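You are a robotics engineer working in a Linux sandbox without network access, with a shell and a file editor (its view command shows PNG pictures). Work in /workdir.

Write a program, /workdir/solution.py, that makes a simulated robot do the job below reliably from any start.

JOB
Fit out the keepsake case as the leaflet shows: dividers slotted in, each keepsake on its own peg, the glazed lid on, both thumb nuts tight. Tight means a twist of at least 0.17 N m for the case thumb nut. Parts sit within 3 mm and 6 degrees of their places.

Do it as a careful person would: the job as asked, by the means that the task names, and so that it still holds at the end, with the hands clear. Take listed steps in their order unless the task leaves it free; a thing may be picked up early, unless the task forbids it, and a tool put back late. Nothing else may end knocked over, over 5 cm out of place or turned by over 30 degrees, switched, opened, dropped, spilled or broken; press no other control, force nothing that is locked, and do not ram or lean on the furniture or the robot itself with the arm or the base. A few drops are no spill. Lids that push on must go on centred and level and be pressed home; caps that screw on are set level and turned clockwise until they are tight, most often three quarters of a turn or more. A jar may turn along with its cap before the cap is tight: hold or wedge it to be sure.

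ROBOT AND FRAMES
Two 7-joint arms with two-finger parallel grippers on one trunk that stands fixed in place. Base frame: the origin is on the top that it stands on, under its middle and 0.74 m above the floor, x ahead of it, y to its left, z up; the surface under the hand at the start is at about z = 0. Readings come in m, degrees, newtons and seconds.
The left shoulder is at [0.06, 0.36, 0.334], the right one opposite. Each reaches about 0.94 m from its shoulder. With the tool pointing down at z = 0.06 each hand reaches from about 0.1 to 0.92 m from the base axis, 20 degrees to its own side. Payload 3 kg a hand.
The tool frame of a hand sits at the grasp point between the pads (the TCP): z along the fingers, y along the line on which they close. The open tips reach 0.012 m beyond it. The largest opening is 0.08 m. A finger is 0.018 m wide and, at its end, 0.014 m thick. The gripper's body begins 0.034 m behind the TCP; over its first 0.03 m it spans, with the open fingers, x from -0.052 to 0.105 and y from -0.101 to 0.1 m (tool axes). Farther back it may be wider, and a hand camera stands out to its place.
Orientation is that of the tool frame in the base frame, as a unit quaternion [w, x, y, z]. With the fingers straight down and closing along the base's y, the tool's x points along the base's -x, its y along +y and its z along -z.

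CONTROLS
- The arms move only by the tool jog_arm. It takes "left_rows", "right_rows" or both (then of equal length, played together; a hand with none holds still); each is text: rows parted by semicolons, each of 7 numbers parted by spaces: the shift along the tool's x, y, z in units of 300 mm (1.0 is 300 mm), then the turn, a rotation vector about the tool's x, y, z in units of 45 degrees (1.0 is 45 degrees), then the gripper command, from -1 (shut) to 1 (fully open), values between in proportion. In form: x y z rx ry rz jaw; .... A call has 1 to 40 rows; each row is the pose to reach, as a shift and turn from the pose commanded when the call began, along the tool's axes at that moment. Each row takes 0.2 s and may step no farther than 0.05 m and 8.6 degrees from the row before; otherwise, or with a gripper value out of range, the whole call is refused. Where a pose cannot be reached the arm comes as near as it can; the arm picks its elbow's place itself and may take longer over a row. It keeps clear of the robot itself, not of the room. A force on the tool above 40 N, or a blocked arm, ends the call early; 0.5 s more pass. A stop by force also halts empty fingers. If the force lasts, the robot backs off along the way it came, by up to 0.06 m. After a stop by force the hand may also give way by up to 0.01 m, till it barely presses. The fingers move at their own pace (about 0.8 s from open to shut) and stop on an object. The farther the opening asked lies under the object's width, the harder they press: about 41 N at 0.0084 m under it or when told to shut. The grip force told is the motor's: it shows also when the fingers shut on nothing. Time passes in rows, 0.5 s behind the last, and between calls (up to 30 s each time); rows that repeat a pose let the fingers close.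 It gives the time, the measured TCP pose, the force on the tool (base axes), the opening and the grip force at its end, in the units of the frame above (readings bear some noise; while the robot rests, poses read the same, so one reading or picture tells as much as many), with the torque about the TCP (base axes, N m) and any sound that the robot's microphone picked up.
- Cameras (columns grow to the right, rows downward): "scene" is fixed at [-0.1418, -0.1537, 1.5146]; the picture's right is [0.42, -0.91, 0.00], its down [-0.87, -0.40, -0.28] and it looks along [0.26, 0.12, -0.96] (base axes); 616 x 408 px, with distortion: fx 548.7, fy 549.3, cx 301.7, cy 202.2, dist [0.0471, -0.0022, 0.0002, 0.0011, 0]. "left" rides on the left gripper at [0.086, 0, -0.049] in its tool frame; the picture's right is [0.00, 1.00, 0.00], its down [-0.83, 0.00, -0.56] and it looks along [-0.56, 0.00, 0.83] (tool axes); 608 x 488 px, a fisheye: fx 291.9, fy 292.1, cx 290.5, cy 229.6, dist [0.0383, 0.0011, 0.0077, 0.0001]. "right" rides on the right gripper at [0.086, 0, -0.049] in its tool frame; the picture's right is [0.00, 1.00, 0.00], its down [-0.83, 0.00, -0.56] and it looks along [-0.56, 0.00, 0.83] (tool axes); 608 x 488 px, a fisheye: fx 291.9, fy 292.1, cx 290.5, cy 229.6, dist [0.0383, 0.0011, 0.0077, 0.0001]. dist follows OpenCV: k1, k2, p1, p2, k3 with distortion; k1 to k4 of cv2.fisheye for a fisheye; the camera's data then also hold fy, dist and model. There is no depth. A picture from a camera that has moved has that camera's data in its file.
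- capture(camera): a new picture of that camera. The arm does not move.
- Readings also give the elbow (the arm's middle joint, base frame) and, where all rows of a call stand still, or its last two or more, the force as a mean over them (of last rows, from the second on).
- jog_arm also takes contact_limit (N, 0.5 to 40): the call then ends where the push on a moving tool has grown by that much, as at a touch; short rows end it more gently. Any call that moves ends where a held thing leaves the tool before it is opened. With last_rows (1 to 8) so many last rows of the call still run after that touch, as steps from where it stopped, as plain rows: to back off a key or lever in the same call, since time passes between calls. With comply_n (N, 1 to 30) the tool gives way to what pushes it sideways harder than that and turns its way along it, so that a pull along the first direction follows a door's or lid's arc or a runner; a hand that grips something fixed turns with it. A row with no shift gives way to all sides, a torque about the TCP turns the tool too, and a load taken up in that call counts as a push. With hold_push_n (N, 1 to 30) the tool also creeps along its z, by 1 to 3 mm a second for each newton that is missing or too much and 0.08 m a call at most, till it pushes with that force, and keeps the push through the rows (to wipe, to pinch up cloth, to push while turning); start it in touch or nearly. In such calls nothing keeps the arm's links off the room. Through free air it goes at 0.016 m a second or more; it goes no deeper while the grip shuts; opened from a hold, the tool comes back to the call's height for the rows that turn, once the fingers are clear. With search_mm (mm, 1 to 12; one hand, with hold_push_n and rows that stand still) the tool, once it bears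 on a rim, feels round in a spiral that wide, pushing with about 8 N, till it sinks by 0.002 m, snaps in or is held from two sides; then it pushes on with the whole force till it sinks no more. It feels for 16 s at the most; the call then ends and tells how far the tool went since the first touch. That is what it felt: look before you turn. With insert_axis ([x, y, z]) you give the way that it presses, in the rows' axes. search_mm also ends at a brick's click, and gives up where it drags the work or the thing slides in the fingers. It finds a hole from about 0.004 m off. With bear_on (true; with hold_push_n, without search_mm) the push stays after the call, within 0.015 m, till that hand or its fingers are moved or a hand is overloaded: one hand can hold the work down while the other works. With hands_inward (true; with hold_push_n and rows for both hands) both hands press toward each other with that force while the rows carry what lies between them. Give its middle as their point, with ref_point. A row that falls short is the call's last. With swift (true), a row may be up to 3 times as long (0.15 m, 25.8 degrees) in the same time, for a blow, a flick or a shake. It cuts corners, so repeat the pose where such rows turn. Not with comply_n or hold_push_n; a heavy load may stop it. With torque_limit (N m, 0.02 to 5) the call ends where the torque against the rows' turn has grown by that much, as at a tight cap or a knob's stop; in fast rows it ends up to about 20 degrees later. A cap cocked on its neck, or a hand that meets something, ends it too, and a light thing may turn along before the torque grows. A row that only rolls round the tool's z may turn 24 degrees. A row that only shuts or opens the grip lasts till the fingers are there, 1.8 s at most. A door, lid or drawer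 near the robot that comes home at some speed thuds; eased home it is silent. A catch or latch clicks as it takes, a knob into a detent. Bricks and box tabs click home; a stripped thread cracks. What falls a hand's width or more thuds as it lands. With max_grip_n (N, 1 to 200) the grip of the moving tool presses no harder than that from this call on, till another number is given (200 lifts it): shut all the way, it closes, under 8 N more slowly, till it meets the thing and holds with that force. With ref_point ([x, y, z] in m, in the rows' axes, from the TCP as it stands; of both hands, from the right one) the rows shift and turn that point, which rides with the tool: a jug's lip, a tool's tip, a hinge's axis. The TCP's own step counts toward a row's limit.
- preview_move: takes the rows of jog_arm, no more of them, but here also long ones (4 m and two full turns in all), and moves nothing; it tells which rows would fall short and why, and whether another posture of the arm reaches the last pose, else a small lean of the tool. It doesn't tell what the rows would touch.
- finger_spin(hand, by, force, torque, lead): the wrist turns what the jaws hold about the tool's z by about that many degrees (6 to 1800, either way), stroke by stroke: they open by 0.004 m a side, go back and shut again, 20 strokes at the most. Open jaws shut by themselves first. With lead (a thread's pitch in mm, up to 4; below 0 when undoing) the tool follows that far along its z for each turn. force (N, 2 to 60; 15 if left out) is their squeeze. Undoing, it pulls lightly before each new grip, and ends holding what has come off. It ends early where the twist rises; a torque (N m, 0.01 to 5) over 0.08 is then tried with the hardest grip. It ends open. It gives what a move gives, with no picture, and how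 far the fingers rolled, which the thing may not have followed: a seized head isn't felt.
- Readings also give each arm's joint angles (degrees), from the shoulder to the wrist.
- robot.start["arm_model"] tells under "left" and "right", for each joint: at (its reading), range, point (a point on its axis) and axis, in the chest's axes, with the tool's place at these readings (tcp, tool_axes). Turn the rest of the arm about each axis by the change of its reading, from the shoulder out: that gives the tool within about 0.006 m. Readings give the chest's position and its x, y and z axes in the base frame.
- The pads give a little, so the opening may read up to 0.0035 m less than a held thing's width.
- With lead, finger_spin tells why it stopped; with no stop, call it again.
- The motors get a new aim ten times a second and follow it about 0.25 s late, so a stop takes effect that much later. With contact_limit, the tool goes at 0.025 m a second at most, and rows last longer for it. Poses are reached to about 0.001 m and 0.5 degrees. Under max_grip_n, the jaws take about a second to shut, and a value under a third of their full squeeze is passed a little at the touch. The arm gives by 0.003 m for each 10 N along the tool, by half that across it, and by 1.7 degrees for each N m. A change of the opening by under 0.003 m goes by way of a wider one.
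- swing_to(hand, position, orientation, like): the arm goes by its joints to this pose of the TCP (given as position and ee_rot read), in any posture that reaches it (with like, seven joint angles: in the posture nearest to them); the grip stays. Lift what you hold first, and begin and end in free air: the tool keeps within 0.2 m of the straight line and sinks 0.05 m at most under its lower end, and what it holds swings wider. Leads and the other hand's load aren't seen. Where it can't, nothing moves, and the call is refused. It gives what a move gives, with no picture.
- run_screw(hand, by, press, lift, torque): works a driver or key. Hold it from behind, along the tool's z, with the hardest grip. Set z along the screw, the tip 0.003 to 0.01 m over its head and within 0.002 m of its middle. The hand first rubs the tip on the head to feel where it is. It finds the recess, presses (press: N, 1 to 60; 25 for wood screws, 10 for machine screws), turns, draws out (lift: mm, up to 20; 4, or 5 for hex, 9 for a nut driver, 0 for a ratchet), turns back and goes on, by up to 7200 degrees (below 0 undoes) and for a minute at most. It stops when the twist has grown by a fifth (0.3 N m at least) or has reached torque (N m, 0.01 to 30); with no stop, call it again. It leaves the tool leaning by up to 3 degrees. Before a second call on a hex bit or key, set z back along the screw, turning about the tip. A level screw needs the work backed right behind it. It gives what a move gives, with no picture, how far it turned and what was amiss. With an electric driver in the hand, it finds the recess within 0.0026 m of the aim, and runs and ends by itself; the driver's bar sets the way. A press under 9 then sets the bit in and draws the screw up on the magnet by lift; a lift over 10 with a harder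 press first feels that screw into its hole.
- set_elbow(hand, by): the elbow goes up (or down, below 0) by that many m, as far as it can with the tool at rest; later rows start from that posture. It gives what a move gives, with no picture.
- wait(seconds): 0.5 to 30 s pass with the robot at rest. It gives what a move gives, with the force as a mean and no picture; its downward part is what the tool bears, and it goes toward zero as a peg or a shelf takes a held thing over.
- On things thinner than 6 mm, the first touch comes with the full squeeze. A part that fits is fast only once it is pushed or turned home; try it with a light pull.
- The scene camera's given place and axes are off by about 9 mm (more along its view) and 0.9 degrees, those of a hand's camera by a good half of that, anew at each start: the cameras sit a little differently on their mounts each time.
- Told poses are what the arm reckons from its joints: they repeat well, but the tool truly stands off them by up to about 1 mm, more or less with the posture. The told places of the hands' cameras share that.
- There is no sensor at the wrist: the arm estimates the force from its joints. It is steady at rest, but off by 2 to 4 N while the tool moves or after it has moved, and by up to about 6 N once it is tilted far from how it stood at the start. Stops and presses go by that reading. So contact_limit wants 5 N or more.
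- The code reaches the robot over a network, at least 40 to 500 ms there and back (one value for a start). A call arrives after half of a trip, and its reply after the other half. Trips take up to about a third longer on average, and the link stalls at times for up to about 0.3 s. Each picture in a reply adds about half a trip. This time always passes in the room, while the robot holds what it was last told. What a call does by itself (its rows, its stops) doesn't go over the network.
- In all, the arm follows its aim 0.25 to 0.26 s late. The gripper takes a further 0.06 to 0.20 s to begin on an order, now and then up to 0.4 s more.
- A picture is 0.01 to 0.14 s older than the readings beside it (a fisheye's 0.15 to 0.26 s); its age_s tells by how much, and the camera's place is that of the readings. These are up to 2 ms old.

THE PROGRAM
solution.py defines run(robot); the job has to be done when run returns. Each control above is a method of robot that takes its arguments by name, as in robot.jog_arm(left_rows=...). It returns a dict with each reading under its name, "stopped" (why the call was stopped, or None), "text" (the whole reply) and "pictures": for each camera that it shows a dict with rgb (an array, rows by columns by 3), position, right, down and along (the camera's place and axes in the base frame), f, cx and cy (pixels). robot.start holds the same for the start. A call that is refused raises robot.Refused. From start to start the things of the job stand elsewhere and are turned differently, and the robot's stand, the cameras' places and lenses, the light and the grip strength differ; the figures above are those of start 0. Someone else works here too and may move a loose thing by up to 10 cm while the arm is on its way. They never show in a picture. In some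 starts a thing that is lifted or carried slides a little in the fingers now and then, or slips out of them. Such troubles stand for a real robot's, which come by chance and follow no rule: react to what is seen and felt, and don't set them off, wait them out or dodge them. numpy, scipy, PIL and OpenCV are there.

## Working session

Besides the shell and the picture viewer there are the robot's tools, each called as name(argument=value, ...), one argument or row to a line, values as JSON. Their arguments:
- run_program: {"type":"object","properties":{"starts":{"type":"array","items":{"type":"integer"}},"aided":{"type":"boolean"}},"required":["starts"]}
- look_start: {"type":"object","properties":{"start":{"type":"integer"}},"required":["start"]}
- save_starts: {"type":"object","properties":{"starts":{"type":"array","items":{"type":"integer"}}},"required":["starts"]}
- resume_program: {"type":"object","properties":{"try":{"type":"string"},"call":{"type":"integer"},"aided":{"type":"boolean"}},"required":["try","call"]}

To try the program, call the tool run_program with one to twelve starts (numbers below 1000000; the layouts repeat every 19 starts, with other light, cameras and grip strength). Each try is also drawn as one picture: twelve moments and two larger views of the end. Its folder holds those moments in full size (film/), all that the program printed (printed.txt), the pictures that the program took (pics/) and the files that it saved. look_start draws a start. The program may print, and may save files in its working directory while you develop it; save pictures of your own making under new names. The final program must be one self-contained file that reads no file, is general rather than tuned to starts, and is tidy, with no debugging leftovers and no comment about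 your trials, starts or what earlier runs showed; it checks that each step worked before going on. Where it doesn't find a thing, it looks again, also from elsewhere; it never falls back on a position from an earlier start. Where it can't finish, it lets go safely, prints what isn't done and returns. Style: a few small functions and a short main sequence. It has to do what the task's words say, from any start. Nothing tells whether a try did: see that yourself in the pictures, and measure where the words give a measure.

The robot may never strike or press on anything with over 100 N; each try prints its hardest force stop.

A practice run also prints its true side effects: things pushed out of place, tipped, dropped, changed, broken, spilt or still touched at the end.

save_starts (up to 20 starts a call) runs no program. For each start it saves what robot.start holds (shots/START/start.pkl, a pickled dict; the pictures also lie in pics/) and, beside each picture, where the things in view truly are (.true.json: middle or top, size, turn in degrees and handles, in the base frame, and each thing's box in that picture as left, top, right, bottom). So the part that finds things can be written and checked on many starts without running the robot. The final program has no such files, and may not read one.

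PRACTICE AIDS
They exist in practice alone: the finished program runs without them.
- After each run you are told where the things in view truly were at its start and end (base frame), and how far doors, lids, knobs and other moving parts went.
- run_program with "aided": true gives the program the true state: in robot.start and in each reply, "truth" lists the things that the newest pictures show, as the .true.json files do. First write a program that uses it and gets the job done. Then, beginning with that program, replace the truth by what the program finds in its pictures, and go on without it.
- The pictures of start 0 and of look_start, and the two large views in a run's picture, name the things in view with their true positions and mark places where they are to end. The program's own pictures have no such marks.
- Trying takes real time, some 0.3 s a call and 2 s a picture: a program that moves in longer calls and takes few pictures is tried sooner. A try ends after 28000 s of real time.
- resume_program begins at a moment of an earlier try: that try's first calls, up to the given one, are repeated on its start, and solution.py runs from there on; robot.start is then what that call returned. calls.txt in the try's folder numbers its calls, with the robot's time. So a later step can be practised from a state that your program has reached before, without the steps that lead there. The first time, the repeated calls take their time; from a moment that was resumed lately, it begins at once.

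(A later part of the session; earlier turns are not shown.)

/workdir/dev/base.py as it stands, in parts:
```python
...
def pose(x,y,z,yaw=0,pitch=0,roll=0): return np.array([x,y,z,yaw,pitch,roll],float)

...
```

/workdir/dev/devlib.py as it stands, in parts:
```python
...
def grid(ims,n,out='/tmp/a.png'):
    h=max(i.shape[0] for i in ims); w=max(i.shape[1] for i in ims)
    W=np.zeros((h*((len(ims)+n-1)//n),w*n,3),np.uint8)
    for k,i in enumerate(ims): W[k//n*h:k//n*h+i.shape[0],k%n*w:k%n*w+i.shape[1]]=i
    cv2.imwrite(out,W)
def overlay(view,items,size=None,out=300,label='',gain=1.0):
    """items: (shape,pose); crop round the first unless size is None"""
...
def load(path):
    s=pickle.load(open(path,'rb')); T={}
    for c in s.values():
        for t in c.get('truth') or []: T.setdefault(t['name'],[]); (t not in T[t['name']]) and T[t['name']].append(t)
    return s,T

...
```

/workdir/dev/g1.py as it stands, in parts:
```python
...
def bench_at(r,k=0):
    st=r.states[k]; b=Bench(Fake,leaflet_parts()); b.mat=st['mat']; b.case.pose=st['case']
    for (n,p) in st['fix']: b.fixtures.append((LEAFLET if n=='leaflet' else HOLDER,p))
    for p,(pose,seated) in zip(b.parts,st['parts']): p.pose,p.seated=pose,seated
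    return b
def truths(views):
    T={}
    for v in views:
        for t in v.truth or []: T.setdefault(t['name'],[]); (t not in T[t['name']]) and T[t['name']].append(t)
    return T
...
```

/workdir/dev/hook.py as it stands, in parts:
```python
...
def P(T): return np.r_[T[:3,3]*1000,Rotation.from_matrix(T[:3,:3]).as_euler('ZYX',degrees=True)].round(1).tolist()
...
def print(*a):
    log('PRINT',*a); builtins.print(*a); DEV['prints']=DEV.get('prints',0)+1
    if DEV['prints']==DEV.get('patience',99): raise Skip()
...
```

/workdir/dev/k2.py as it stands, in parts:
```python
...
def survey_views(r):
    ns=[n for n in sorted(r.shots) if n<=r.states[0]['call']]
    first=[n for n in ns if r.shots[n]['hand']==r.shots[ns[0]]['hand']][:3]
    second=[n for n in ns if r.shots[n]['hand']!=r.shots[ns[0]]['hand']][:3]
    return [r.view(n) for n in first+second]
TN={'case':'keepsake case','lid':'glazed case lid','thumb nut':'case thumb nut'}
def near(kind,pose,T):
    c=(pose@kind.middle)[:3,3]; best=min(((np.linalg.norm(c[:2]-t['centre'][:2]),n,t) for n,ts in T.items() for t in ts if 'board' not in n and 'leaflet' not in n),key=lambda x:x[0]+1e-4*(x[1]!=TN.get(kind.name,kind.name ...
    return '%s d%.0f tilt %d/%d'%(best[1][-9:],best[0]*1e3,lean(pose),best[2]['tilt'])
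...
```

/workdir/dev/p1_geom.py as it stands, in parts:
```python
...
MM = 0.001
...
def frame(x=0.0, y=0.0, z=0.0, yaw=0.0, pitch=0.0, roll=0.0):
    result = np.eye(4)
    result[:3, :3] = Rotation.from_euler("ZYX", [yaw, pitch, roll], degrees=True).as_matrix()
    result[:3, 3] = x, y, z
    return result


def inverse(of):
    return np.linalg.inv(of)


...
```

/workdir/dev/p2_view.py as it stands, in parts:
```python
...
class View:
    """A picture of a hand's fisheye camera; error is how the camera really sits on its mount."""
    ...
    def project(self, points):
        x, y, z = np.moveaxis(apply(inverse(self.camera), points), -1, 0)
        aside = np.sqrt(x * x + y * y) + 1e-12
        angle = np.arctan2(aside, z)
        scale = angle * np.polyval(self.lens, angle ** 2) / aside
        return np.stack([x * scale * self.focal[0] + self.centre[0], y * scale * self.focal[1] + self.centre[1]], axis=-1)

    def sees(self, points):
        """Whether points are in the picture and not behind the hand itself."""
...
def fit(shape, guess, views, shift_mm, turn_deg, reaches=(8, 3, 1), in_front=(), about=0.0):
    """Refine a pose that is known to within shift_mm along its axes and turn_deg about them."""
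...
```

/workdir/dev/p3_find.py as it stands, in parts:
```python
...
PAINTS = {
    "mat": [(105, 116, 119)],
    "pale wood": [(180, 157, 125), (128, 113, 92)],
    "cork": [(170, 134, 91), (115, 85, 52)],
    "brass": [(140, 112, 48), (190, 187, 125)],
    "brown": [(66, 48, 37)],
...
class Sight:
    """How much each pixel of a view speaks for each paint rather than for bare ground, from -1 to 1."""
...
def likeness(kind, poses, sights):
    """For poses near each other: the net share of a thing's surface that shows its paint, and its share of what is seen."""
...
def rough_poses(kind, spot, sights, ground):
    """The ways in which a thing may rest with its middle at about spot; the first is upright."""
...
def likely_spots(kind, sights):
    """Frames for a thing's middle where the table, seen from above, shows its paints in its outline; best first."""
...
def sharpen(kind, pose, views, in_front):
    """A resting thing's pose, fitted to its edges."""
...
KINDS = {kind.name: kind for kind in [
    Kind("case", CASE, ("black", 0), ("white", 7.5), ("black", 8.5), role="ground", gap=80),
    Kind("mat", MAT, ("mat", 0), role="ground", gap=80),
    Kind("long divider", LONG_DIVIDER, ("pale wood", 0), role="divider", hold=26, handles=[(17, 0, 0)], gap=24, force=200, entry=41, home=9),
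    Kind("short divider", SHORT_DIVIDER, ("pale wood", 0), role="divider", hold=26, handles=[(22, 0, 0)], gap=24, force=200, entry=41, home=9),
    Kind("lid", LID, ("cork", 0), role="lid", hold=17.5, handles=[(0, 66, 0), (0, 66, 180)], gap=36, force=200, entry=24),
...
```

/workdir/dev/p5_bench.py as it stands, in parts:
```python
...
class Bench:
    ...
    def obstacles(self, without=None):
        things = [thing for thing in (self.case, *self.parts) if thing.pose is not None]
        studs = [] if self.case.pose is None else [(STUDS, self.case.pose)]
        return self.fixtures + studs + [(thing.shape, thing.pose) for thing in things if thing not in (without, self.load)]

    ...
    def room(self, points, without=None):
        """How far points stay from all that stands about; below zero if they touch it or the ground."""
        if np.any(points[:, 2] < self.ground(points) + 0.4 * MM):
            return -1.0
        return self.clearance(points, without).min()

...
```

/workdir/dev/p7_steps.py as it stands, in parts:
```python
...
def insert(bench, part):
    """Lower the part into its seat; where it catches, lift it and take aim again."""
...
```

```bash
cd /workdir/dev; cat k2.py k3.py h1.py g1.py ed.py devlib.py; ls; ls ../runs; nproc; free -g; ps aux | grep python | head
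```

```text
from g1 import *
def survey_views(r):
    ns=[n for n in sorted(r.shots) if n<=r.states[0]['call']]
    first=[n for n in ns if r.shots[n]['hand']==r.shots[ns[0]]['hand']][:3]
    second=[n for n in ns if r.shots[n]['hand']!=r.shots[ns[0]]['hand']][:3]
    return [r.view(n) for n in first+second]
TN={'case':'keepsake case','lid':'glazed case lid','thumb nut':'case thumb nut'}
def near(kind,pose,T):
    c=(pose@kind.middle)[:3,3]; best=min(((np.linalg.norm(c[:2]-t['centre'][:2]),n,t) for n,ts in T.items() for t in ts if 'board' not in n and 'leaflet' not in n),key=lambda x:x[0]+1e-4*(x[1]!=TN.get(kind.name,kind.name)))
    return '%s d%.0f tilt %d/%d'%(best[1][-9:],best[0]*1e3,lean(pose),best[2]['tilt'])
if __name__=='__main__':
  for name,kinds in (('022_start22',['table bell','thumb nut']),('022_start24',['thumb nut']),('022_start25',['thumb nut'])):
    r=Run(name); b=bench_at(r); b.fixtures=b.fixtures[:4]; views=survey_views(r); T=truths(views)
    for p in b.parts: p.pose=None
    sights=[Sight(v,b.obstacles(),b.mat) for v in views]
    for kn in kinds:
      k=KINDS[kn]
      free=(s for s in likely_spots(k,sights) if not k.round or b.room(s[None,:3,3])>4*MM)
      for spot in itertools.islice(free,4 if k.round else 6):
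        out=[]
        for rough in rough_poses(k,spot,sights,b.ground):
            if rough.share<0: continue
            sh=sharpen(k,rough.pose,views,b.obstacles()); g,s=likeness(k,sh.pose[None],sights)
            out.append('[g%.3f s%.2f > g%.3f s%.2f sup%.2f %s]'%(*rough[:2],g[0],s[0],sh.support,near(k,sh.pose,T)))
        print(name[4:],kn,P(spot)[[0,1]],*out)
from k2 import *
def test(name,quiet=False):
    r=Run(name); b=bench_at(r); b.fixtures=b.fixtures[:3]; b.mat=None; views=survey_views(r); T=truths(views)
    for p in b.parts: p.pose=None
    t0=time.process_time(); make_out(b,views); out=[]
    for p in b.parts:
        ts=T.get(TN.get(p.name,p.name))
        if p.pose is None: out.append('%s NONE'%p.name); continue
        c=(p.pose@p.kind.middle)[:3,3]
        if not ts: out.append('%s no truth'%p.name); continue
        t=min(ts,key=lambda t:np.linalg.norm(c-t['centre'])); e=np.linalg.norm(c[:2]-t['centre'][:2])*1e3
        if e>3.5 or abs(lean(p.pose)-t['tilt'])>12: out.append('%s d%.0f tilt %d/%d'%(p.name,e,lean(p.pose),t['tilt']))
    print(name,'cpu %.0f'%(time.process_time()-t0),out,flush=True)
if __name__=='__main__':
    for name in sys.argv[1:]: test(name)
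from devlib import *
from f2 import Fake
TN={'case':'keepsake case','lid':'glazed case lid','thumb nut':'case thumb nut'}
def layout(n):
    d=json.load(open(f'../shots/{n}/pics/000_scene.true.json')); ts=d if isinstance(d,list) else d['things']
    T={}
    for t in ts: T.setdefault(t['name'],[]).append(t)
    b=Bench(Fake,leaflet_parts()); c=T['keepsake case'][0]
    b.place_case(frame(*c['centre'][:2],MAT_Z,wrap(c['yaw']+90,180)-90))
    ld=T['long divider'][0]['centre']; b.mat=frame(ld[0]+.058,ld[1])
    behind=b.mat@frame(.1855); b.fixtures.append((LEAFLET,behind@frame(z=.005,pitch=30))); b.walls.append((WALL,behind))
    for p in b.parts:
        l=T.get(TN.get(p.name,p.name))
        if not l: print('missing',n,p.name); continue
        t=l.pop(0); p.truth=t
        p.pose=frame(*t['centre'],t['yaw'],t['tilt'])@inverse(p.kind.middle)
        p.pose=settled(p.kind,p.pose[None],b.ground)[0]
    note_holders(b)
    return b
def best(b,options,arms):
    moves=[]
    for (cost,tools,plan),(arm,extra) in itertools.product(options,arms.items()):
        st=[arm.stance(t) for t in tools]; strain=max(arm.strain(s) for s in st)
        moves.append(Move(cost+extra+strain,arm,st,plan))
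    moves=sorted((m for m in moves if m.cost<50),key=lambda m:m.cost)
    return moves
def plan(b,p):
    seat=b.case.pose@p.seat
    far={arm:min(8,arm.strain(np.r_[seat[:3,3],arm.easy_yaw(seat[:3,3]),0,0])) for arm in b.arms}
    m=best(b,grip_options(b,p,upright_grips(p.kind)),far)
    if m: return 'direct' if far[m[0].arm]<8 else 'handover',m
    if p.kind.round:
        m=best(b,itertools.islice(grip_options(b,p,slanted_grips(p)),150),dict.fromkeys(b.arms,0))
        if m: return 'slant',m
    return 'NONE',[]
if __name__=='__main__':
  for n in map(int,sys.argv[1:]):
    b=layout(n)
    for p in b.parts:
        if p.pose is None: continue
        t0=time.time(); how,m=plan(b,p)
        if how!='direct' or m[0].cost>3.0:
            print(n,p.name,(p.pose[:2,3]*1e3).round(),'tilt %d'%lean(p.pose),how,len(m),*(['%.1f'%m[0].cost,m[0].arm.side,(m[0].stances[1]*[1e3,1e3,1e3,1,1,1]).round(), 'tilt after %d'%lean(set_down_pose(p.kind,inverse(m[0].plan))[1]@inverse(m[0].plan)) if how=='slant' else ''] if m else []),'%.1fs'%(time.time()-t0))
        p.seated=True; b.place_case(b.case.pose)
from devlib import *
from f2 import Fake
from f1 import err
def bench_at(r,k=0):
    st=r.states[k]; b=Bench(Fake,leaflet_parts()); b.mat=st['mat']; b.case.pose=st['case']
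    for (n,p) in st['fix']: b.fixtures.append((LEAFLET if n=='leaflet' else HOLDER,p))
    for p,(pose,seated) in zip(b.parts,st['parts']): p.pose,p.seated=pose,seated
    return b
def truths(views):
    T={}
    for v in views:
        for t in v.truth or []: T.setdefault(t['name'],[]); (t not in T[t['name']]) and T[t['name']].append(t)
    return T
if __name__=='__main__':
  for name in ('017_start0','017_start4','017_start6'):
    r=Run(name); b=bench_at(r); b.fixtures=b.fixtures[:4]
    views=[r.view(n) for n in (8,12,16,33,37,41)]; T=truths(views)
    for p in b.parts: p.pose=None
    sights=[Sight(v,b.obstacles(),b.mat) for v in views]
    for kn in ('long divider','short divider'):
      k=KINDS[kn]
      for spot in itertools.islice(likely_spots(k,sights),5):
        rough=rough_poses(k,spot,sights,b.ground)[0]; sh=sharpen(k,rough.pose,views,b.obstacles())
        g,s=likeness(k,sh.pose[None],sights)
        print(name,kn,P(spot)[[0,1,3]],'rough %.3f %.2f'%rough[:2],err(k,rough.pose,T),'| sharp %.2f gain %.3f %.2f'%(sh.support,g[0],s[0]),err(k,sh.pose,T))
def sub(f,a,b):
    s=open(f).read(); assert s.count(a)==1,(f,a,s.count(a)); open(f,'w').write(s.replace(a,b))
def fn(f,name,text,indent=''):
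    """replace def name in file f by text ('' deletes)"""
    import re
    s=open(f).read(); m=re.search(r'^%sdef %s\(.*?(?=\n\n%s%s\S|\Z)'%(indent,name,'' if indent else '\n',indent) if not indent else r'^%sdef %s\(.*?(?=\n\n    def |\n\n    @|\n\n\n|\Z)'%(indent,name),s,re.S|re.M); assert m,(f,name)
    end=m.end()
    if not text:
        while s[end:end+1]=='\n': end+=1
    open(f,'w').write(s[:m.start()]+text.strip('\n')+('\n' if end==len(s) and text else '')+s[end:])
import pickle, glob, sys, time, json, os
D=os.path.dirname(os.path.abspath(__file__))
for f in sorted(glob.glob(D+'/p[0-9]_*.py')): exec(compile(open(f).read(),f,'exec'))
np.set_printoptions(precision=4,suppress=True,linewidth=200)
def grid(ims,n,out='/tmp/a.png'):
    h=max(i.shape[0] for i in ims); w=max(i.shape[1] for i in ims)
    W=np.zeros((h*((len(ims)+n-1)//n),w*n,3),np.uint8)
    for k,i in enumerate(ims): W[k//n*h:k//n*h+i.shape[0],k%n*w:k%n*w+i.shape[1]]=i
    cv2.imwrite(out,W)
def overlay(view,items,size=None,out=300,label='',gain=1.0):
    """items: (shape,pose); crop round the first unless size is None"""
    pts=[view.project(apply(p,edge_scan(s,p,view)[0])) for s,p in items]
    if size is None: o=np.zeros(2); sc=out/608; w,h=608,488
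    else:
        s,p=items[0]; c=apply(p,[0,0,getattr(s,'height',0.02)/2]); w=h=size/np.linalg.norm(c-view.camera[:3,3])*300; o=view.project(c)-w/2; sc=out/w
    im=cv2.warpAffine(view.image[...,::-1],np.array([[sc,0,-o[0]*sc],[0,sc,-o[1]*sc]]),(int(w*sc),int(h*sc)),flags=cv2.INTER_CUBIC)
    im=(255*(np.clip(im,0,255)/255)**(1/gain)).astype(np.uint8)
    for q,col in zip(pts,itertools.cycle([(0,255,0),(0,0,255),(255,255,0)])):
        for p in q: cv2.circle(im,tuple(np.round((p-o)*sc*16).astype(int)),12,col,-1,cv2.LINE_AA,4)
    im=np.ascontiguousarray(im[::-1,::-1]); cv2.putText(im,label,(3,13),0,.45,(0,255,255),1); return im
def P(T): return np.r_[T[:3,3]*1000,Rotation.from_matrix(T[:3,:3]).as_euler('ZYX',degrees=True)].round(2)
def true_pose(t): return frame(*t['centre'][:2],t['foot_top_z'][0],t['yaw'])
def load(path):
    s=pickle.load(open(path,'rb')); T={}
    for c in s.values():
        for t in c.get('truth') or []: T.setdefault(t['name'],[]); (t not in T[t['name']]) and T[t['name']].append(t)
    return s,T

def loadrun(run):
    d=pickle.load(open(f'{D}/../runs/{run}/shots.pkl','rb'))
    for c in d['shots'].values(): c['rgb']=cv2.imdecode(c['rgb'],1)
    return d

class Run:
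    def __init__(s,name,tail=False):
        s.dir=f'{D}/../runs/{name}'; m=pickle.load(open(s.dir+'/meta.pkl','rb')); s.shots=m['shots']; s.states=m['states']
        s.files=dict(zip(sorted(s.shots),sorted((f for f in glob.glob(s.dir+'/pics/*.png') if not os.path.basename(f).startswith('000')),key=lambda f:int(os.path.basename(f).split('_')[0]))[(-len(s.shots) if tail else 0):] ))
        s.mounts=dict(zip(('left','right'),s.states[-1]['mounts'])) if s.states else {}
    def view(s,n,mount=None):
        c=dict(s.shots[n]); c['rgb']=cv2.imread(s.files[n])[...,::-1]
        v=View(c,c['opening'],s.mounts[c['hand']] if mount is None else mount); v.hand=c['hand']; v.n=n; v.truth=c['truth']; return v
def lines(view,segs,col=(0,255,0),sc=1):
    im=cv2.resize(np.uint8(view.image[...,::-1]),None,fx=sc,fy=sc,interpolation=cv2.INTER_CUBIC)
    for a,b in segs:
        p=np.linspace(a,b,40); q=view.project(p); ok=np.linalg.norm((q-view.centre)/view.focal,axis=1)<1.1
        for u in q[ok]: cv2.circle(im,tuple(np.round((u*sc+(sc-1)/2)*16).astype(int)),14,col,-1,cv2.LINE_AA,4)
    return np.ascontiguousarray(im[::-1,::-1])
bak
base.py
c1.py
c2.py
c3.py
c4.py
c5.py
cal0.npy
devlib.py
e1.py
e2.py
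e3.py
e4.py
ed.py
f1.py
f2.py
g1.py
h1.py
h2.py
hook.py
hook_old.py
k1.py
k2.py
k3.py
lg.sh
m1.py
m2.py
m3.py
m4.py
m5.py
m6.py
mk.sh
mksub.py
p1_geom.py
p2_view.py
p3_find.py
p4_arm.py
p5_bench.py
p6_survey.py
p7_steps.py
pr.sh
prof.py
s1.py
show.py
t1.py
t2.py
t3.py
t4.py
t5.py
t6.py
t7.py
t8.py
vis.py
x1.py
x2.py
x3.py
x4.py
x5.py
x5lib.py
x6.py
x7.py
xbase.py
y1.py
002_start0
003_start0
004_start0
005_start16
006_start0
007_start1
007_start4
008_start0
009_start0
010_start0
011_start0
012_start0
013_start0
014_start0
015_start0
016_start0
017_start0
017_start4
017_start6
018_start0
019_start0
020_start0
021_start0
021_start1
021_start4
021_start6
021_start7
022_start18
022_start20
022_start22
022_start23
022_start24
022_start25
022_start26
022_start27
022_start28
2
               total        used        free      shared  buff/cache   available
Mem:               3           0           3           0           0           3
Swap:              0           0           0
agent     6294  0.0  0.0   4320  2688 ?        S    19:38   0:00 grep python
```

```bash
cd /workdir/dev; cat f2.py | head -20; cat > /tmp/l.py <<'E'
import json,numpy as np
for n in range(19):
    d=json.load(open(f'/workdir/shots/{n}/pics/000_scene.true.json')); ts=d if isinstance(d,list) else d['things']
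    out=[]
    for t in ts:
        c=np.array(t['centre'][:2]); 
        for s in (1,-1):
            r=np.linalg.norm(c-[.06,.36*s])
            if r<.30: out.append('%s(%d,%d) r%d%s'%(t['name'].split()[-1],*(c*1e3),r*1e3,' t%d'%t['tilt'] if t['tilt']>5 else ''))
    print(n,len(ts),*out)
E
python /tmp/l.py; cat /tmp/k3a.log /tmp/k3b.log; grep -h ' preview ' ../runs/022_*/log.txt | cut -d' ' -f4- | sed 's/[0-9.]\+/N/g' | sort | uniq -c | sort -rn | head
```

```text
from f1 import *
def parts():
    ps=[Thing('long divider',frame(z=FLOOR))]+[Thing('short divider',frame(x,0,FLOOR,90)) for x in (-CELL,CELL,0)]
    ps+=[Thing(n,frame((i%4-1.5)*CELL,(.5-i//4)*CELL,FLOOR)) for i,n in enumerate(list(SHAPES)[:8])]
    return ps+[Thing('lid',frame(z=RIM))]+[Thing('thumb nut',frame(s*STUD_X,0,RIM+LID_HEIGHT)) for s in (1,-1)]
class Fake:
    start=pickle.load(open('../shots/0/start.pkl','rb'))
def spy():
    g=sys.modules['devlib'].__dict__; o1,o2=g['rough_poses'],g['sharpen']; log=[]
    def fn(*a):
        r=o1(*a); log.append('['+','.join('%.0f'%(1e3*x.gain) for x in r)+']'); return r
    def sh(*a):
        r=o2(*a); log.append('%d:%.2f'%(lean(r.pose),r.support)); return r
    g['rough_poses'],g['sharpen']=fn,sh; o3=g['search']
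    def se(b,t,s):
        del log[:]; t0=time.time(); o3(b,t,s); print('%-15s'%t.name,'NONE' if t.pose is None else err(t.kind,t.pose,TT[0]),' '.join(log),'%.1fs'%(time.time()-t0))
    g['search']=se
TT=[None]
if __name__=='__main__':
  spy()
0 16 divider(242,195) r245 divider(197,115) r280 shell(271,-251) r237 reel(131,72) r296 lighthouse(176,-193) r203 egg(115,-97) r268
1 16 divider(289,215) r271 divider(242,295) r193 divider(242,135) r289 divider(197,215) r199 cone(256,-163) r277 t103 pawn(58,69) r291
2 16 divider(242,195) r245 divider(197,115) r280 shell(130,-104) r265 cone(289,-281) r242 reel(212,-223) r204 egg(278,-174) r286 lid(273,393) r215
3 16 divider(242,195) r245 divider(197,115) r280 cork(276,-265) r235 pawn(175,-278) r141 lid(304,354) r244 nut(157,-112) r266
4 16 divider(235,197) r239 divider(190,117) r275 cone(226,-246) r201 bell(267,-190) r267 lighthouse(290,-268) r247 t92 lid(288,401) r231 nut(89,159) r203 nut(91,-114) r247
5 16 divider(242,195) r245 divider(197,115) r280 shell(92,-218) r145 reel(214,-228) r202 egg(310,-271) r265 lid(299,461) r259 nut(161,95) r283 t24 nut(113,144) r222
6 16 divider(289,215) r271 divider(242,295) r193 divider(242,135) r289 divider(197,215) r199 shell(114,152) r214 nut(111,243) r127
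7 16 divider(289,215) r271 divider(242,295) r193 divider(242,135) r289 divider(197,215) r199 bell(247,-172) r265 cork(185,-133) r259 egg(152,250) r143 nut(118,-113) r253 nut(90,213) r150
8 16 divider(242,145) r281 shell(200,-111) r285 cone(117,-70) r295 reel(272,-330) r214 t90 lid(317,340) r257 nut(156,-206) r181
9 16 divider(289,215) r271 divider(242,295) r193 divider(242,135) r289 divider(197,215) r199 reel(110,69) r295 egg(131,175) r198
10 16 divider(289,215) r271 divider(242,295) r193 divider(242,135) r289 divider(197,215) r199 cork(77,-127) r233 egg(143,73) r298 nut(158,212) r177
11 16 divider(289,215) r271 divider(242,295) r193 divider(242,135) r289 divider(197,215) r199 shell(294,-182) r294 cone(200,-162) r242 bell(190,110) r281 pawn(188,-97) r292 lid(288,536) r288
12 16 divider(242,195) r245 divider(197,115) r280 cone(78,-126) r234 pawn(144,134) r241 lighthouse(219,-223) r209
13 16 divider(242,245) r215 divider(197,165) r238 cone(59,61) r299 pawn(200,-154) r249 lighthouse(249,-218) r236 egg(123,111) r256 lid(294,449) r250 nut(103,249) r119 nut(165,-217) r177
14 16 divider(289,215) r271 divider(242,295) r193 divider(242,135) r289 divider(197,215) r199 shell(108,132) r232 reel(258,-175) r270 egg(187,-132) r260 lid(302,529) r295
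15 16 divider(192,145) r252 shell(267,-154) r292 cone(204,-317) r150 t103 reel(132,-249) r132 pawn(52,-80) r280 lid(264,410) r210 nut(316,-325) r258 nut(77,196) r164
16 16 divider(242,195) r245 divider(197,115) r280 bell(205,-283) r164 cork(263,-261) r225 nut(221,-208) r221
17 16 divider(289,215) r271 divider(242,295) r193 divider(242,135) r289 divider(197,215) r199 reel(114,103) r262 pawn(226,-161) r259 egg(101,205) r160 nut(210,-113) r288
18 16 cork(240,-214) r231 lighthouse(254,-384) r195 egg(219,-158) r257 lid(356,344) r296 nut(97,-185) r178 nut(91,-116) r245
022_start18 cpu 36 ['pine cone d4 tilt 92/0', 'toy lighthouse d1124 tilt 83/0']
022_start22 cpu 41 ['thread reel d2 tilt 17/0']
022_start24 cpu 43 ['thumb nut d1 tilt 174/24']
022_start25 cpu 39 ['toy lighthouse d4 tilt 0/0']
022_start28 cpu 42 []
022_start23 cpu 42 []
022_start26 cpu 41 ['thread reel d5 tilt 97/90']
     12 right hand would fall short: row N, N, N, N, N (row N: the arm would meet the other arm; short by N m and N degrees; no clear posture reaches the last p
     12 right hand would fall short: row N, N, N, N (row N: joint N, N at its end (N is at the shoulder); short by N m and N degrees; another posture of th
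     10 right hand would fall short: row N, N, N, N (row N: the arm would meet the other arm; short by N m and N degrees; no clear posture reaches the last pose 
      6 right hand would fall short: row N, N, N, N, N, N, N, N, N, N, N, N, N, N (row N: the arm would meet the other arm; short by N m and N degrees; anothe
      6 right hand would fall short: row N, N, N, N, N, N, N, N, N, N, N (row N: the arm would meet the other arm; short by N m and N degrees; another posture o
      6 right hand would fall short: row N, N, N, N, N, N, N (row N: joint N, N at its end (N is at the shoulder); short by N m and N degrees; another p
      6 right hand would fall short: row N, N, N, N, N, N (row N: the arm would meet the other arm; short by N m and N degrees; another posture of the arm reaches
      6 right hand would fall short: row N, N, N, N (row N: joint N at its end (N is at the shoulder); short by N m and N degrees; another posture of the arm 
      5 right hand would fall short: row N, N, N, N, N (row N: the arm would meet the other arm; short by N m and N degrees; no clear posture reaches the last pos
      5 right hand would fall short: row N (row N: the arm would meet the other arm; short by N m and N degrees; another posture of the arm reaches the last p
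```

View /workdir/shots/9/pics/000_scene.png

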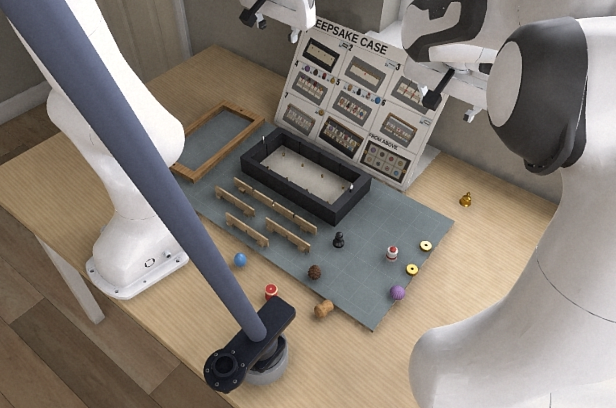

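```bash
cd /workdir/dev; export OMP_NUM_THREADS=1 OPENBLAS_NUM_THREADS=1; cat > /tmp/v.py <<'E'
import sys; sys.path.insert(0,'/workdir/dev')
from k2 import *
r=Run('022_start18'); views=survey_views(r); T=truths(views)
print([(n,[(t['centre'],t['tilt']) for t in ts]) for n,ts in T.items()])
ims=[]
for v in views:
    im=np.ascontiguousarray(np.uint8(v.image[...,::-1]))
    for n in ('toy lighthouse','pine cone'):
        for t in T.get(n,[]):
            p=v.project(np.array(t['centre'])); cv2.circle(im,tuple(np.int32(p)),18,(0,255,0) if v.sees(np.array([t['centre']]))[0] else (0,0,255),1)
    ims.append(np.ascontiguousarray(im[::-1,::-1]))
grid(ims,3)
E
python /tmp/v.py; python - <<'E'
import pickle
s=pickle.load(open('/workdir/shots/0/start.pkl','rb'))
for k,v in s['arm_model']['left'].items(): print(k,v)
print(s['arm_model']['right']); print([k for k in s])
E
cat /tmp/k3a.log /tmp/k3b.log
```

```text
[('keepsake case', [([0.407, 0.015, 0.046], 0)]), ('long divider', [([0.289, 0.015, 0.022], 0)]), ('short divider', [([0.242, 0.095, 0.022], 0), ([0.242, -0.065, 0.022], 0), ([0.197, 0.015, 0.022], 0)]), ('urchin shell', [([0.397, -0.173, 0.02], 0)]), ('pine cone', [([0.536, -0.261, 0.019], 0)]), ('thread reel', [([0.503, -0.171, 0.025], 0)]), ('table bell', [([0.474, -0.321, 0.027], 0)]), ('bottle cork', [([0.24, -0.214, 0.027], 0)]), ('chess pawn', [([0.108, -0.04, 0.019], 0)]), ('toy lighthouse', [([0.254, -0.384, 0.019], 0)]), ('painted egg', [([0.219, -0.158, 0.026], 0)]), ('glazed case lid', [([0.356, 0.344, 0.017], 0)]), ('case thumb nut', [([0.097, -0.185, 0.005], 0), ([0.091, -0.116, 0.005], 0)])]
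at [14.99, 7.31, 4.75, 114.33, -0.74, 58.27, 20.09]
range [[-164.0, 164.0], [-99.0, 99.0], [-164.0, 164.0], [6.0, 174.0], [-164.0, 164.0], [-33.0, 179.0], [-209.0, 119.0]]
point [[0.06, 0.36, 0.0], [0.06, 0.36, 0.0], [0.0988, 0.3496, 0.3135], [0.1758, 0.3219, 0.303], [0.524, 0.1958, 0.172], [0.524, 0.1958, 0.172], [0.6068, 0.1655, 0.0652]]
axis [[0.0, 0.0, -1.0], [0.2586, 0.966, 0.0], [-0.1229, 0.0329, -0.9919], [0.3371, 0.9414, -0.0105], [-0.7999, 0.2923, 0.5241], [0.3435, 0.9391, 0.0005], [-0.0021, 0.0002, 1.0]]
slides [False, False, False, False, False, False, False]
tcp [0.607, 0.1655, -0.0348]
tool_axes [[-1.0, 0.0, -0.0021], [0.0, 1.0, -0.0002], [0.0021, -0.0002, -1.0]]
{'at': [-3.01, -9.5, -0.46, 127.86, -0.08, 61.65, -3.42], 'range': [[-164.0, 164.0], [-99.0, 99.0], [-164.0, 164.0], [6.0, 174.0], [-164.0, 164.0], [-33.0, 179.0], [-209.0, 119.0]], 'point': [[0.06, -0.36, 0.0], [0.06, -0.36, 0.0], [0.0079, -0.3573, 0.3117], [0.0891, -0.3622, 0.3253], [0.4655, -0.3848, 0.2155], [0.4655, -0.3848, 0.2155], [0.5534, -0.3901, 0.1085]], 'axis': [[0.0, 0.0, 1.0], [0.0526, 0.9986, 0.0], [-0.1649, 0.0087, 0.9863], [0.0605, 0.9982, 0.0013], [0.8784, -0.0526, -0.475], [0.0598, 0.9982, 0.0001], [-0.0002, 0.0001, -1.0]], 'slides': [False, False, False, False, False, False, False], 'tcp': [0.5533, -0.3901, 0.0085], 'tool_axes': [[-1.0, 0.0001, 0.0002], [0.0001, 1.0, 0.0001], [-0.0002, 0.0001, -1.0]]}
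['stopped', 'text', 'time_s', 'left_position', 'left_ee_rot', 'left_contact_force', 'left_wrist_torque', 'left_opening', 'left_grip_force', 'left_joint angles', 'left_elbow', 'right_position', 'right_ee_rot', 'right_contact_force', 'right_wrist_torque', 'right_opening', 'right_grip_force', 'right_joint angles', 'right_elbow', 'chest position', 'chest axes', 'pictures', 'arm_model']
022_start18 cpu 36 ['pine cone d4 tilt 92/0', 'toy lighthouse d1124 tilt 83/0']
022_start22 cpu 41 ['thread reel d2 tilt 17/0']
022_start24 cpu 43 ['thumb nut d1 tilt 174/24']
022_start25 cpu 39 ['toy lighthouse d4 tilt 0/0']
022_start20 cpu 44 []
021_start0 cpu 31 []
022_start28 cpu 42 []
022_start23 cpu 42 []
022_start26 cpu 41 ['thread reel d5 tilt 97/90']
022_start27 cpu 39 ['thumb nut d4 tilt 0/0']
021_start6 cpu 40 []
```

View /tmp/a.png

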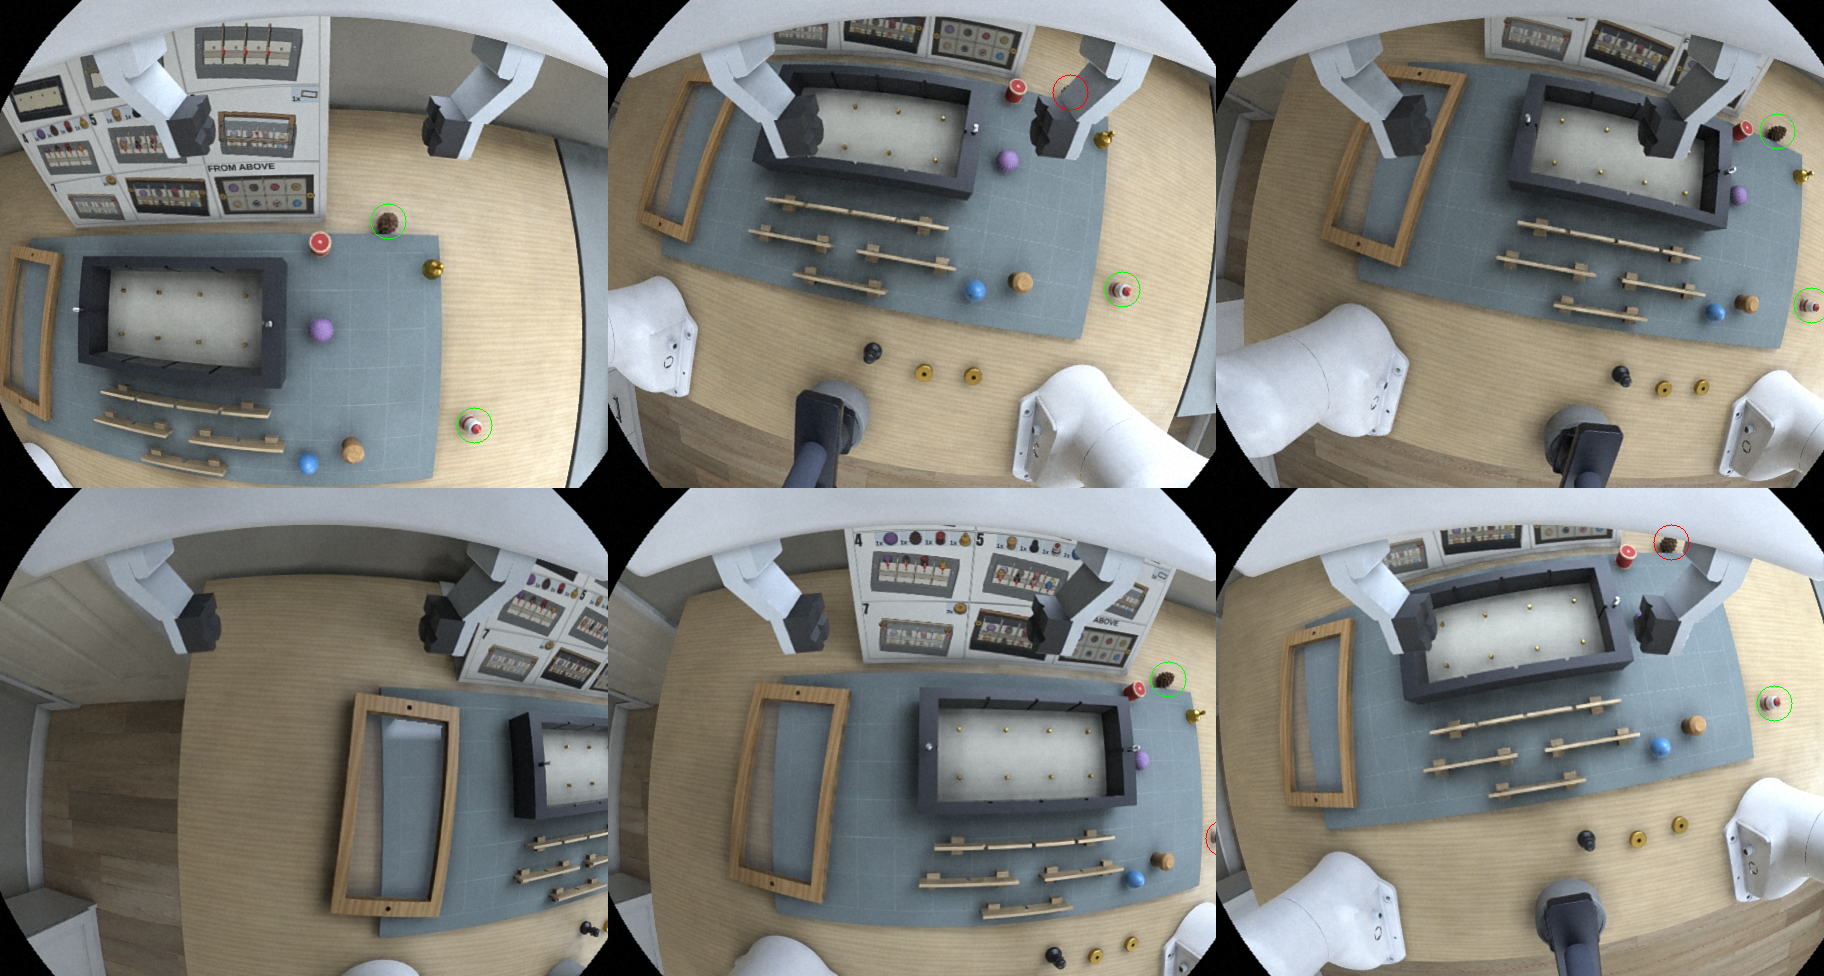

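```bash
cd /workdir/dev; export OMP_NUM_THREADS=1 OPENBLAS_NUM_THREADS=1; cat > k4.py <<'E'
from k2 import *
# k4.py RUN kind... : candidate dump with all other parts known from truth
name=sys.argv[1]
r=Run(name); b=bench_at(r); b.fixtures=b.fixtures[:4]; views=survey_views(r); T=truths(views)
for kn in sys.argv[2:]:
    for p in b.parts:
        ts=T[TN.get(p.name,p.name)]; t=ts[[q for q in b.parts if q.name==p.name].index(p)%len(ts)]
        p.pose=None if p.name==kn or (p.kind.round and list(KINDS).index(p.name)>list(KINDS).index(kn)) else frame(*t['centre'],t['yaw'],t['tilt'])@inverse(p.kind.middle)
    sights=[Sight(v,b.obstacles(),b.mat) for v in views]
    k=KINDS[kn]; print(kn,[(t['centre'],t['tilt']) for t in T[TN.get(kn,kn)]])
    free=(s for s in likely_spots(k,sights) if not k.round or b.room(s[None,:3,3])>4*MM)
    for spot in itertools.islice(free,5):
        out=[]
        for rough in rough_poses(k,spot,sights,b.ground):
            if rough.share<0: continue
            sh=sharpen(k,rough.pose,views,b.obstacles()); g,s=likeness(k,sh.pose[None],sights)
            out.append('[g%.3f s%.2f > g%.3f s%.2f sup%.2f/%d %s]'%(*rough[:2],g[0],s[0],sh.support,sh.count,near(k,sh.pose,T)))
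        print('  ',P(spot)[[0,1]],*out)
E
python k4.py 022_start18 'toy lighthouse' 'pine cone'; python k4.py 022_start24 'thumb nut'
```

```text
toy lighthouse [([0.254, -0.384, 0.019], 0)]
   [ 252. -380.] [g0.034 s0.18 > g0.030 s0.16 sup0.59/604 ighthouse d3 tilt 0/0] [g0.011 s0.05 > g0.004 s0.02 sup0.63/534 ighthouse d6 tilt 100/0] [g0.011 s0.05 > g0.006 s0.03 sup0.57/702 ighthouse d5 tilt 102/0] [g0.006 s0.03 > g-0.001 s-0.01 sup0.68/560 ighthouse d5 tilt 176/0]
   [ 220. -152.]
   [712. 292.] [g0.015 s0.07 > g0.012 s0.06 sup0.25/352  case lid d402 tilt 95/0] [g0.003 s0.02 > g-0.006 s-0.03 sup0.52/432  case lid d379 tilt 101/0] [g0.019 s0.10 > g0.003 s0.01 sup0.45/298  case lid d374 tilt 178/0]
   [564. 236.] [g0.043 s0.28 > g0.041 s0.27 sup0.49/314  case lid d227 tilt 0/0] [g0.084 s0.44 > g0.083 s0.43 sup0.54/324  case lid d230 tilt 98/0] [g0.061 s0.35 > g0.057 s0.30 sup0.50/434  case lid d235 tilt 108/0] [g0.083 s0.51 > g0.079 s0.50 sup0.48/262  case lid d231 tilt 177/0]
   [624. 628.] [g0.032 s0.22 > g0.040 s0.27 sup0.58/172  case lid d425 tilt 0/0] [g0.077 s0.53 > g0.076 s0.52 sup0.51/127  case lid d436 tilt 83/0] [g0.051 s0.36 > g0.050 s0.35 sup0.61/170  case lid d433 tilt 110/0] [g0.072 s0.47 > g0.069 s0.45 sup0.39/173  case lid d445 tilt 178/0]
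pine cone [([0.536, -0.261, 0.019], 0)]
   [ 528. -252.] [g0.077 s0.48 > g0.068 s0.42 sup0.61/436 pine cone d3 tilt 0/0] [g0.097 s0.51 > g0.095 s0.48 sup0.55/500 pine cone d5 tilt 84/0] [g0.092 s0.51 > g0.083 s0.45 sup0.73/503 pine cone d4 tilt 92/0] [g0.078 s0.46 > g0.079 s0.45 sup0.66/465 pine cone d5 tilt 171/0] [g0.113 s0.54 > g0.113 s0.54 sup0.66/456 pine cone d2 tilt 17/0]
   [ 240. -208.]
   [ 220. -156.]
   [ 100. -104.]
   [ 108. -172.]
thumb nut [([0.161, 0.095, 0.01], 24), ([0.113, 0.144, 0.005], 0)]
   [116. 140.] [g0.165 s0.62 > g0.161 s0.60 sup0.93/431 thumb nut d0 tilt 0/0] [g0.117 s0.57 > g0.114 s0.59 sup0.74/454 thumb nut d3 tilt 97/0] [g0.103 s0.57 > g0.104 s0.55 sup0.71/442 thumb nut d3 tilt 81/0] [g0.176 s0.67 > g0.178 s0.68 sup0.94/427 thumb nut d0 tilt 178/0]
   [164.  92.] [g0.152 s0.55 > g0.132 s0.48 sup0.73/538 thumb nut d1 tilt 0/24] [g0.130 s0.59 > g0.143 s0.63 sup0.73/583 thumb nut d1 tilt 107/24] [g0.109 s0.59 > g0.117 s0.61 sup0.68/587 thumb nut d2 tilt 81/24] [g0.165 s0.60 > g0.157 s0.58 sup0.79/540 thumb nut d1 tilt 174/24] [g0.141 s0.53 > g0.123 s0.46 sup0.80/517 thumb nut d1 tilt 17/24]
   [ 72. 736.]
   [188. 160.]
   [648. 736.]
```

```bash
cd /workdir/dev; export OMP_NUM_THREADS=1 OPENBLAS_NUM_THREADS=1; cat > /tmp/v.py <<'E'
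import sys; sys.path.insert(0,'/workdir/dev')
from k2 import *
r=Run('022_start18'); b=bench_at(r); views=survey_views(r); T=truths(views)
print([P(m) for m in r.mounts.values()])
ims=[]
for n in ('toy lighthouse','pine cone'):
  t=T[n][0]; k=KINDS[n]; pose=frame(*t['centre'])@inverse(k.middle)
  vs=[v for v in views if v.sees(np.array([t['centre']]))[0]][:4]
  for v in vs:
    ims.append(overlay(v,[(k.shape,pose)],0.07,220,v.hand))
    s=Sight(v,[],b.mat); print(n,v.hand,likeness(k,pose[None],[s]),fit(k.shape,pose,[v],(3,3,.1),.01)[1:],P(fit(k.shape,pose,[v],(3,3,.1),.01).pose)[:3]-P(pose)[:3])
    v2=View.__new__(View); v2.__dict__.update(v.__dict__); L=list(PAINTS)
    v2.image=np.clip(np.float32(s.votes[...,[L.index('red' if 'toy' in n else 'brown'),L.index('white'),L.index('black')]])*128+128,0,255)
    ims.append(overlay(v2,[(k.shape,pose)],0.07,220))
  while len(ims)%8: ims.append(0*ims[0])
grid(ims,8)
E
python /tmp/v.py; grep calibrate ../runs/022_*/log.txt | cut -d' ' -f1,4-| cut -c9-150
```

```text
[array([ 0.17, -3.18, -6.63, -0.43,  0.27,  0.35]), array([ 0.37, -5.42, -0.6 ,  0.08,  0.06, -0.2 ])]
toy lighthouse right (array([0.036]), array([0.2813])) (np.float64(0.875968992248062), 129) [-1.14  2.47 -0.  ]
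toy lighthouse right (array([0.0156]), array([0.1238])) (np.float64(0.7874015748031497), 127) [-2.06 -0.46 -0.  ]
toy lighthouse right (array([0.0004]), array([0.0027])) (np.float64(0.8313953488372093), 172) [-3.86  0.08 -0.  ]
toy lighthouse left (array([0.0201]), array([0.155])) (np.float64(0.9216867469879518), 166) [ 0.15  3.88 -0.01]
pine cone right (array([0.0475]), array([0.4403])) (np.float64(0.9313725490196079), 102) [-1.95  0.12  0.  ]
pine cone right (array([0.0368]), array([0.2973])) (np.float64(0.9698795180722891), 166) [-3.35 -1.58  0.  ]
pine cone left (array([0.037]), array([0.3006])) (np.float64(0.9156626506024096), 166) [-1.92  5.12 -0.01]
022_start18/log.txt:#32 right mount [0.4, -5.4, -0.6, 0.1, 0.1, -0.2] case [407.0, 15.4, 9.0, -90.4, 0.0, 0.0] | 
022_start18/log.txt:#61 left mount [0.2, -3.2, -6.6, -0.4, 0.3, 0.4] case [407.2, 15.9, 9.0, -89.9, 0.0, 0.0] | 
022_start20/log.txt:#32 right mount [1.1, -2.3, 6.7, 0.3, -0.5, -0.1] case [406.7, 215.3, 9.0, -90.2, 0.0, 0.0] | 
022_start20/log.txt:#62 left mount [1.2, -5.2, -3.5, 0.1, -0.0, -0.7] case [407.5, 215.0, 9.0, -90.3, 0.0, 0.0] | 
022_start22/log.txt:#32 right mount [-0.4, -0.1, -2.4, 0.6, -0.1, -0.5] case [407.9, 114.5, 9.0, -90.6, 0.0, 0.0] | 
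022_start22/log.txt:#61 left mount [-3.6, -0.3, -3.5, -0.1, -0.3, 0.6] case [407.1, 114.6, 9.0, -90.3, 0.0, 0.0] | 
022_start23/log.txt:#32 right mount [2.4, 3.7, 4.3, -0.2, 0.4, -0.2] case [400.8, 116.5, 9.0, -90.0, 0.0, 0.0] | 
022_start23/log.txt:#61 left mount [0.6, 1.1, -4.2, -0.3, 0.3, 0.3] case [399.8, 116.6, 9.0, -89.8, 0.0, 0.0] | 
022_start24/log.txt:#32 right mount [-1.0, -1.6, -9.0, 0.2, 0.1, -0.0] case [406.8, 115.1, 9.0, -90.0, 0.0, 0.0] | 
022_start24/log.txt:#61 left mount [0.6, 0.1, 5.6, -0.0, 0.2, -0.2] case [406.7, 113.8, 9.0, -90.0, 0.0, 0.0] | 
022_start25/log.txt:#32 right mount [1.7, -2.8, 5.2, 0.2, 0.0, -0.4] case [421.4, 201.1, 9.0, -94.6, 0.0, 0.0] | 
022_start25/log.txt:#62 left mount [3.4, -1.7, 0.1, 0.2, -0.2, -0.5] case [420.0, 201.0, 9.0, -94.8, 0.0, 0.0] | 
022_start26/log.txt:#32 right mount [4.0, -0.8, -7.0, 0.8, 0.1, -0.2] case [406.5, 215.2, 9.0, -90.4, 0.0, 0.0] | 
022_start26/log.txt:#62 left mount [3.5, -2.0, -10.6, 0.3, -0.6, -0.7] case [407.4, 214.6, 9.0, -90.1, 0.0, 0.0] | 
022_start27/log.txt:#32 right mount [4.2, 0.1, -3.1, 0.2, -0.0, 0.4] case [407.6, 63.7, 9.0, -90.3, 0.0, 0.0] | 
022_start27/log.txt:#61 left mount [-1.1, -4.8, 0.8, 0.1, -0.0, 0.1] case [406.6, 64.5, 9.0, -90.2, 0.0, 0.0] | 
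022_start28/log.txt:#32 right mount [3.6, 5.6, -10.8, 0.5, -0.4, 0.2] case [407.2, 214.6, 9.0, -90.7, 0.0, 0.0] | 
022_start28/log.txt:#62 left mount [1.5, -2.5, -6.9, 0.2, 0.1, -0.2] case [406.0, 214.3, 9.0, -89.9, 0.0, 0.0] | 
```

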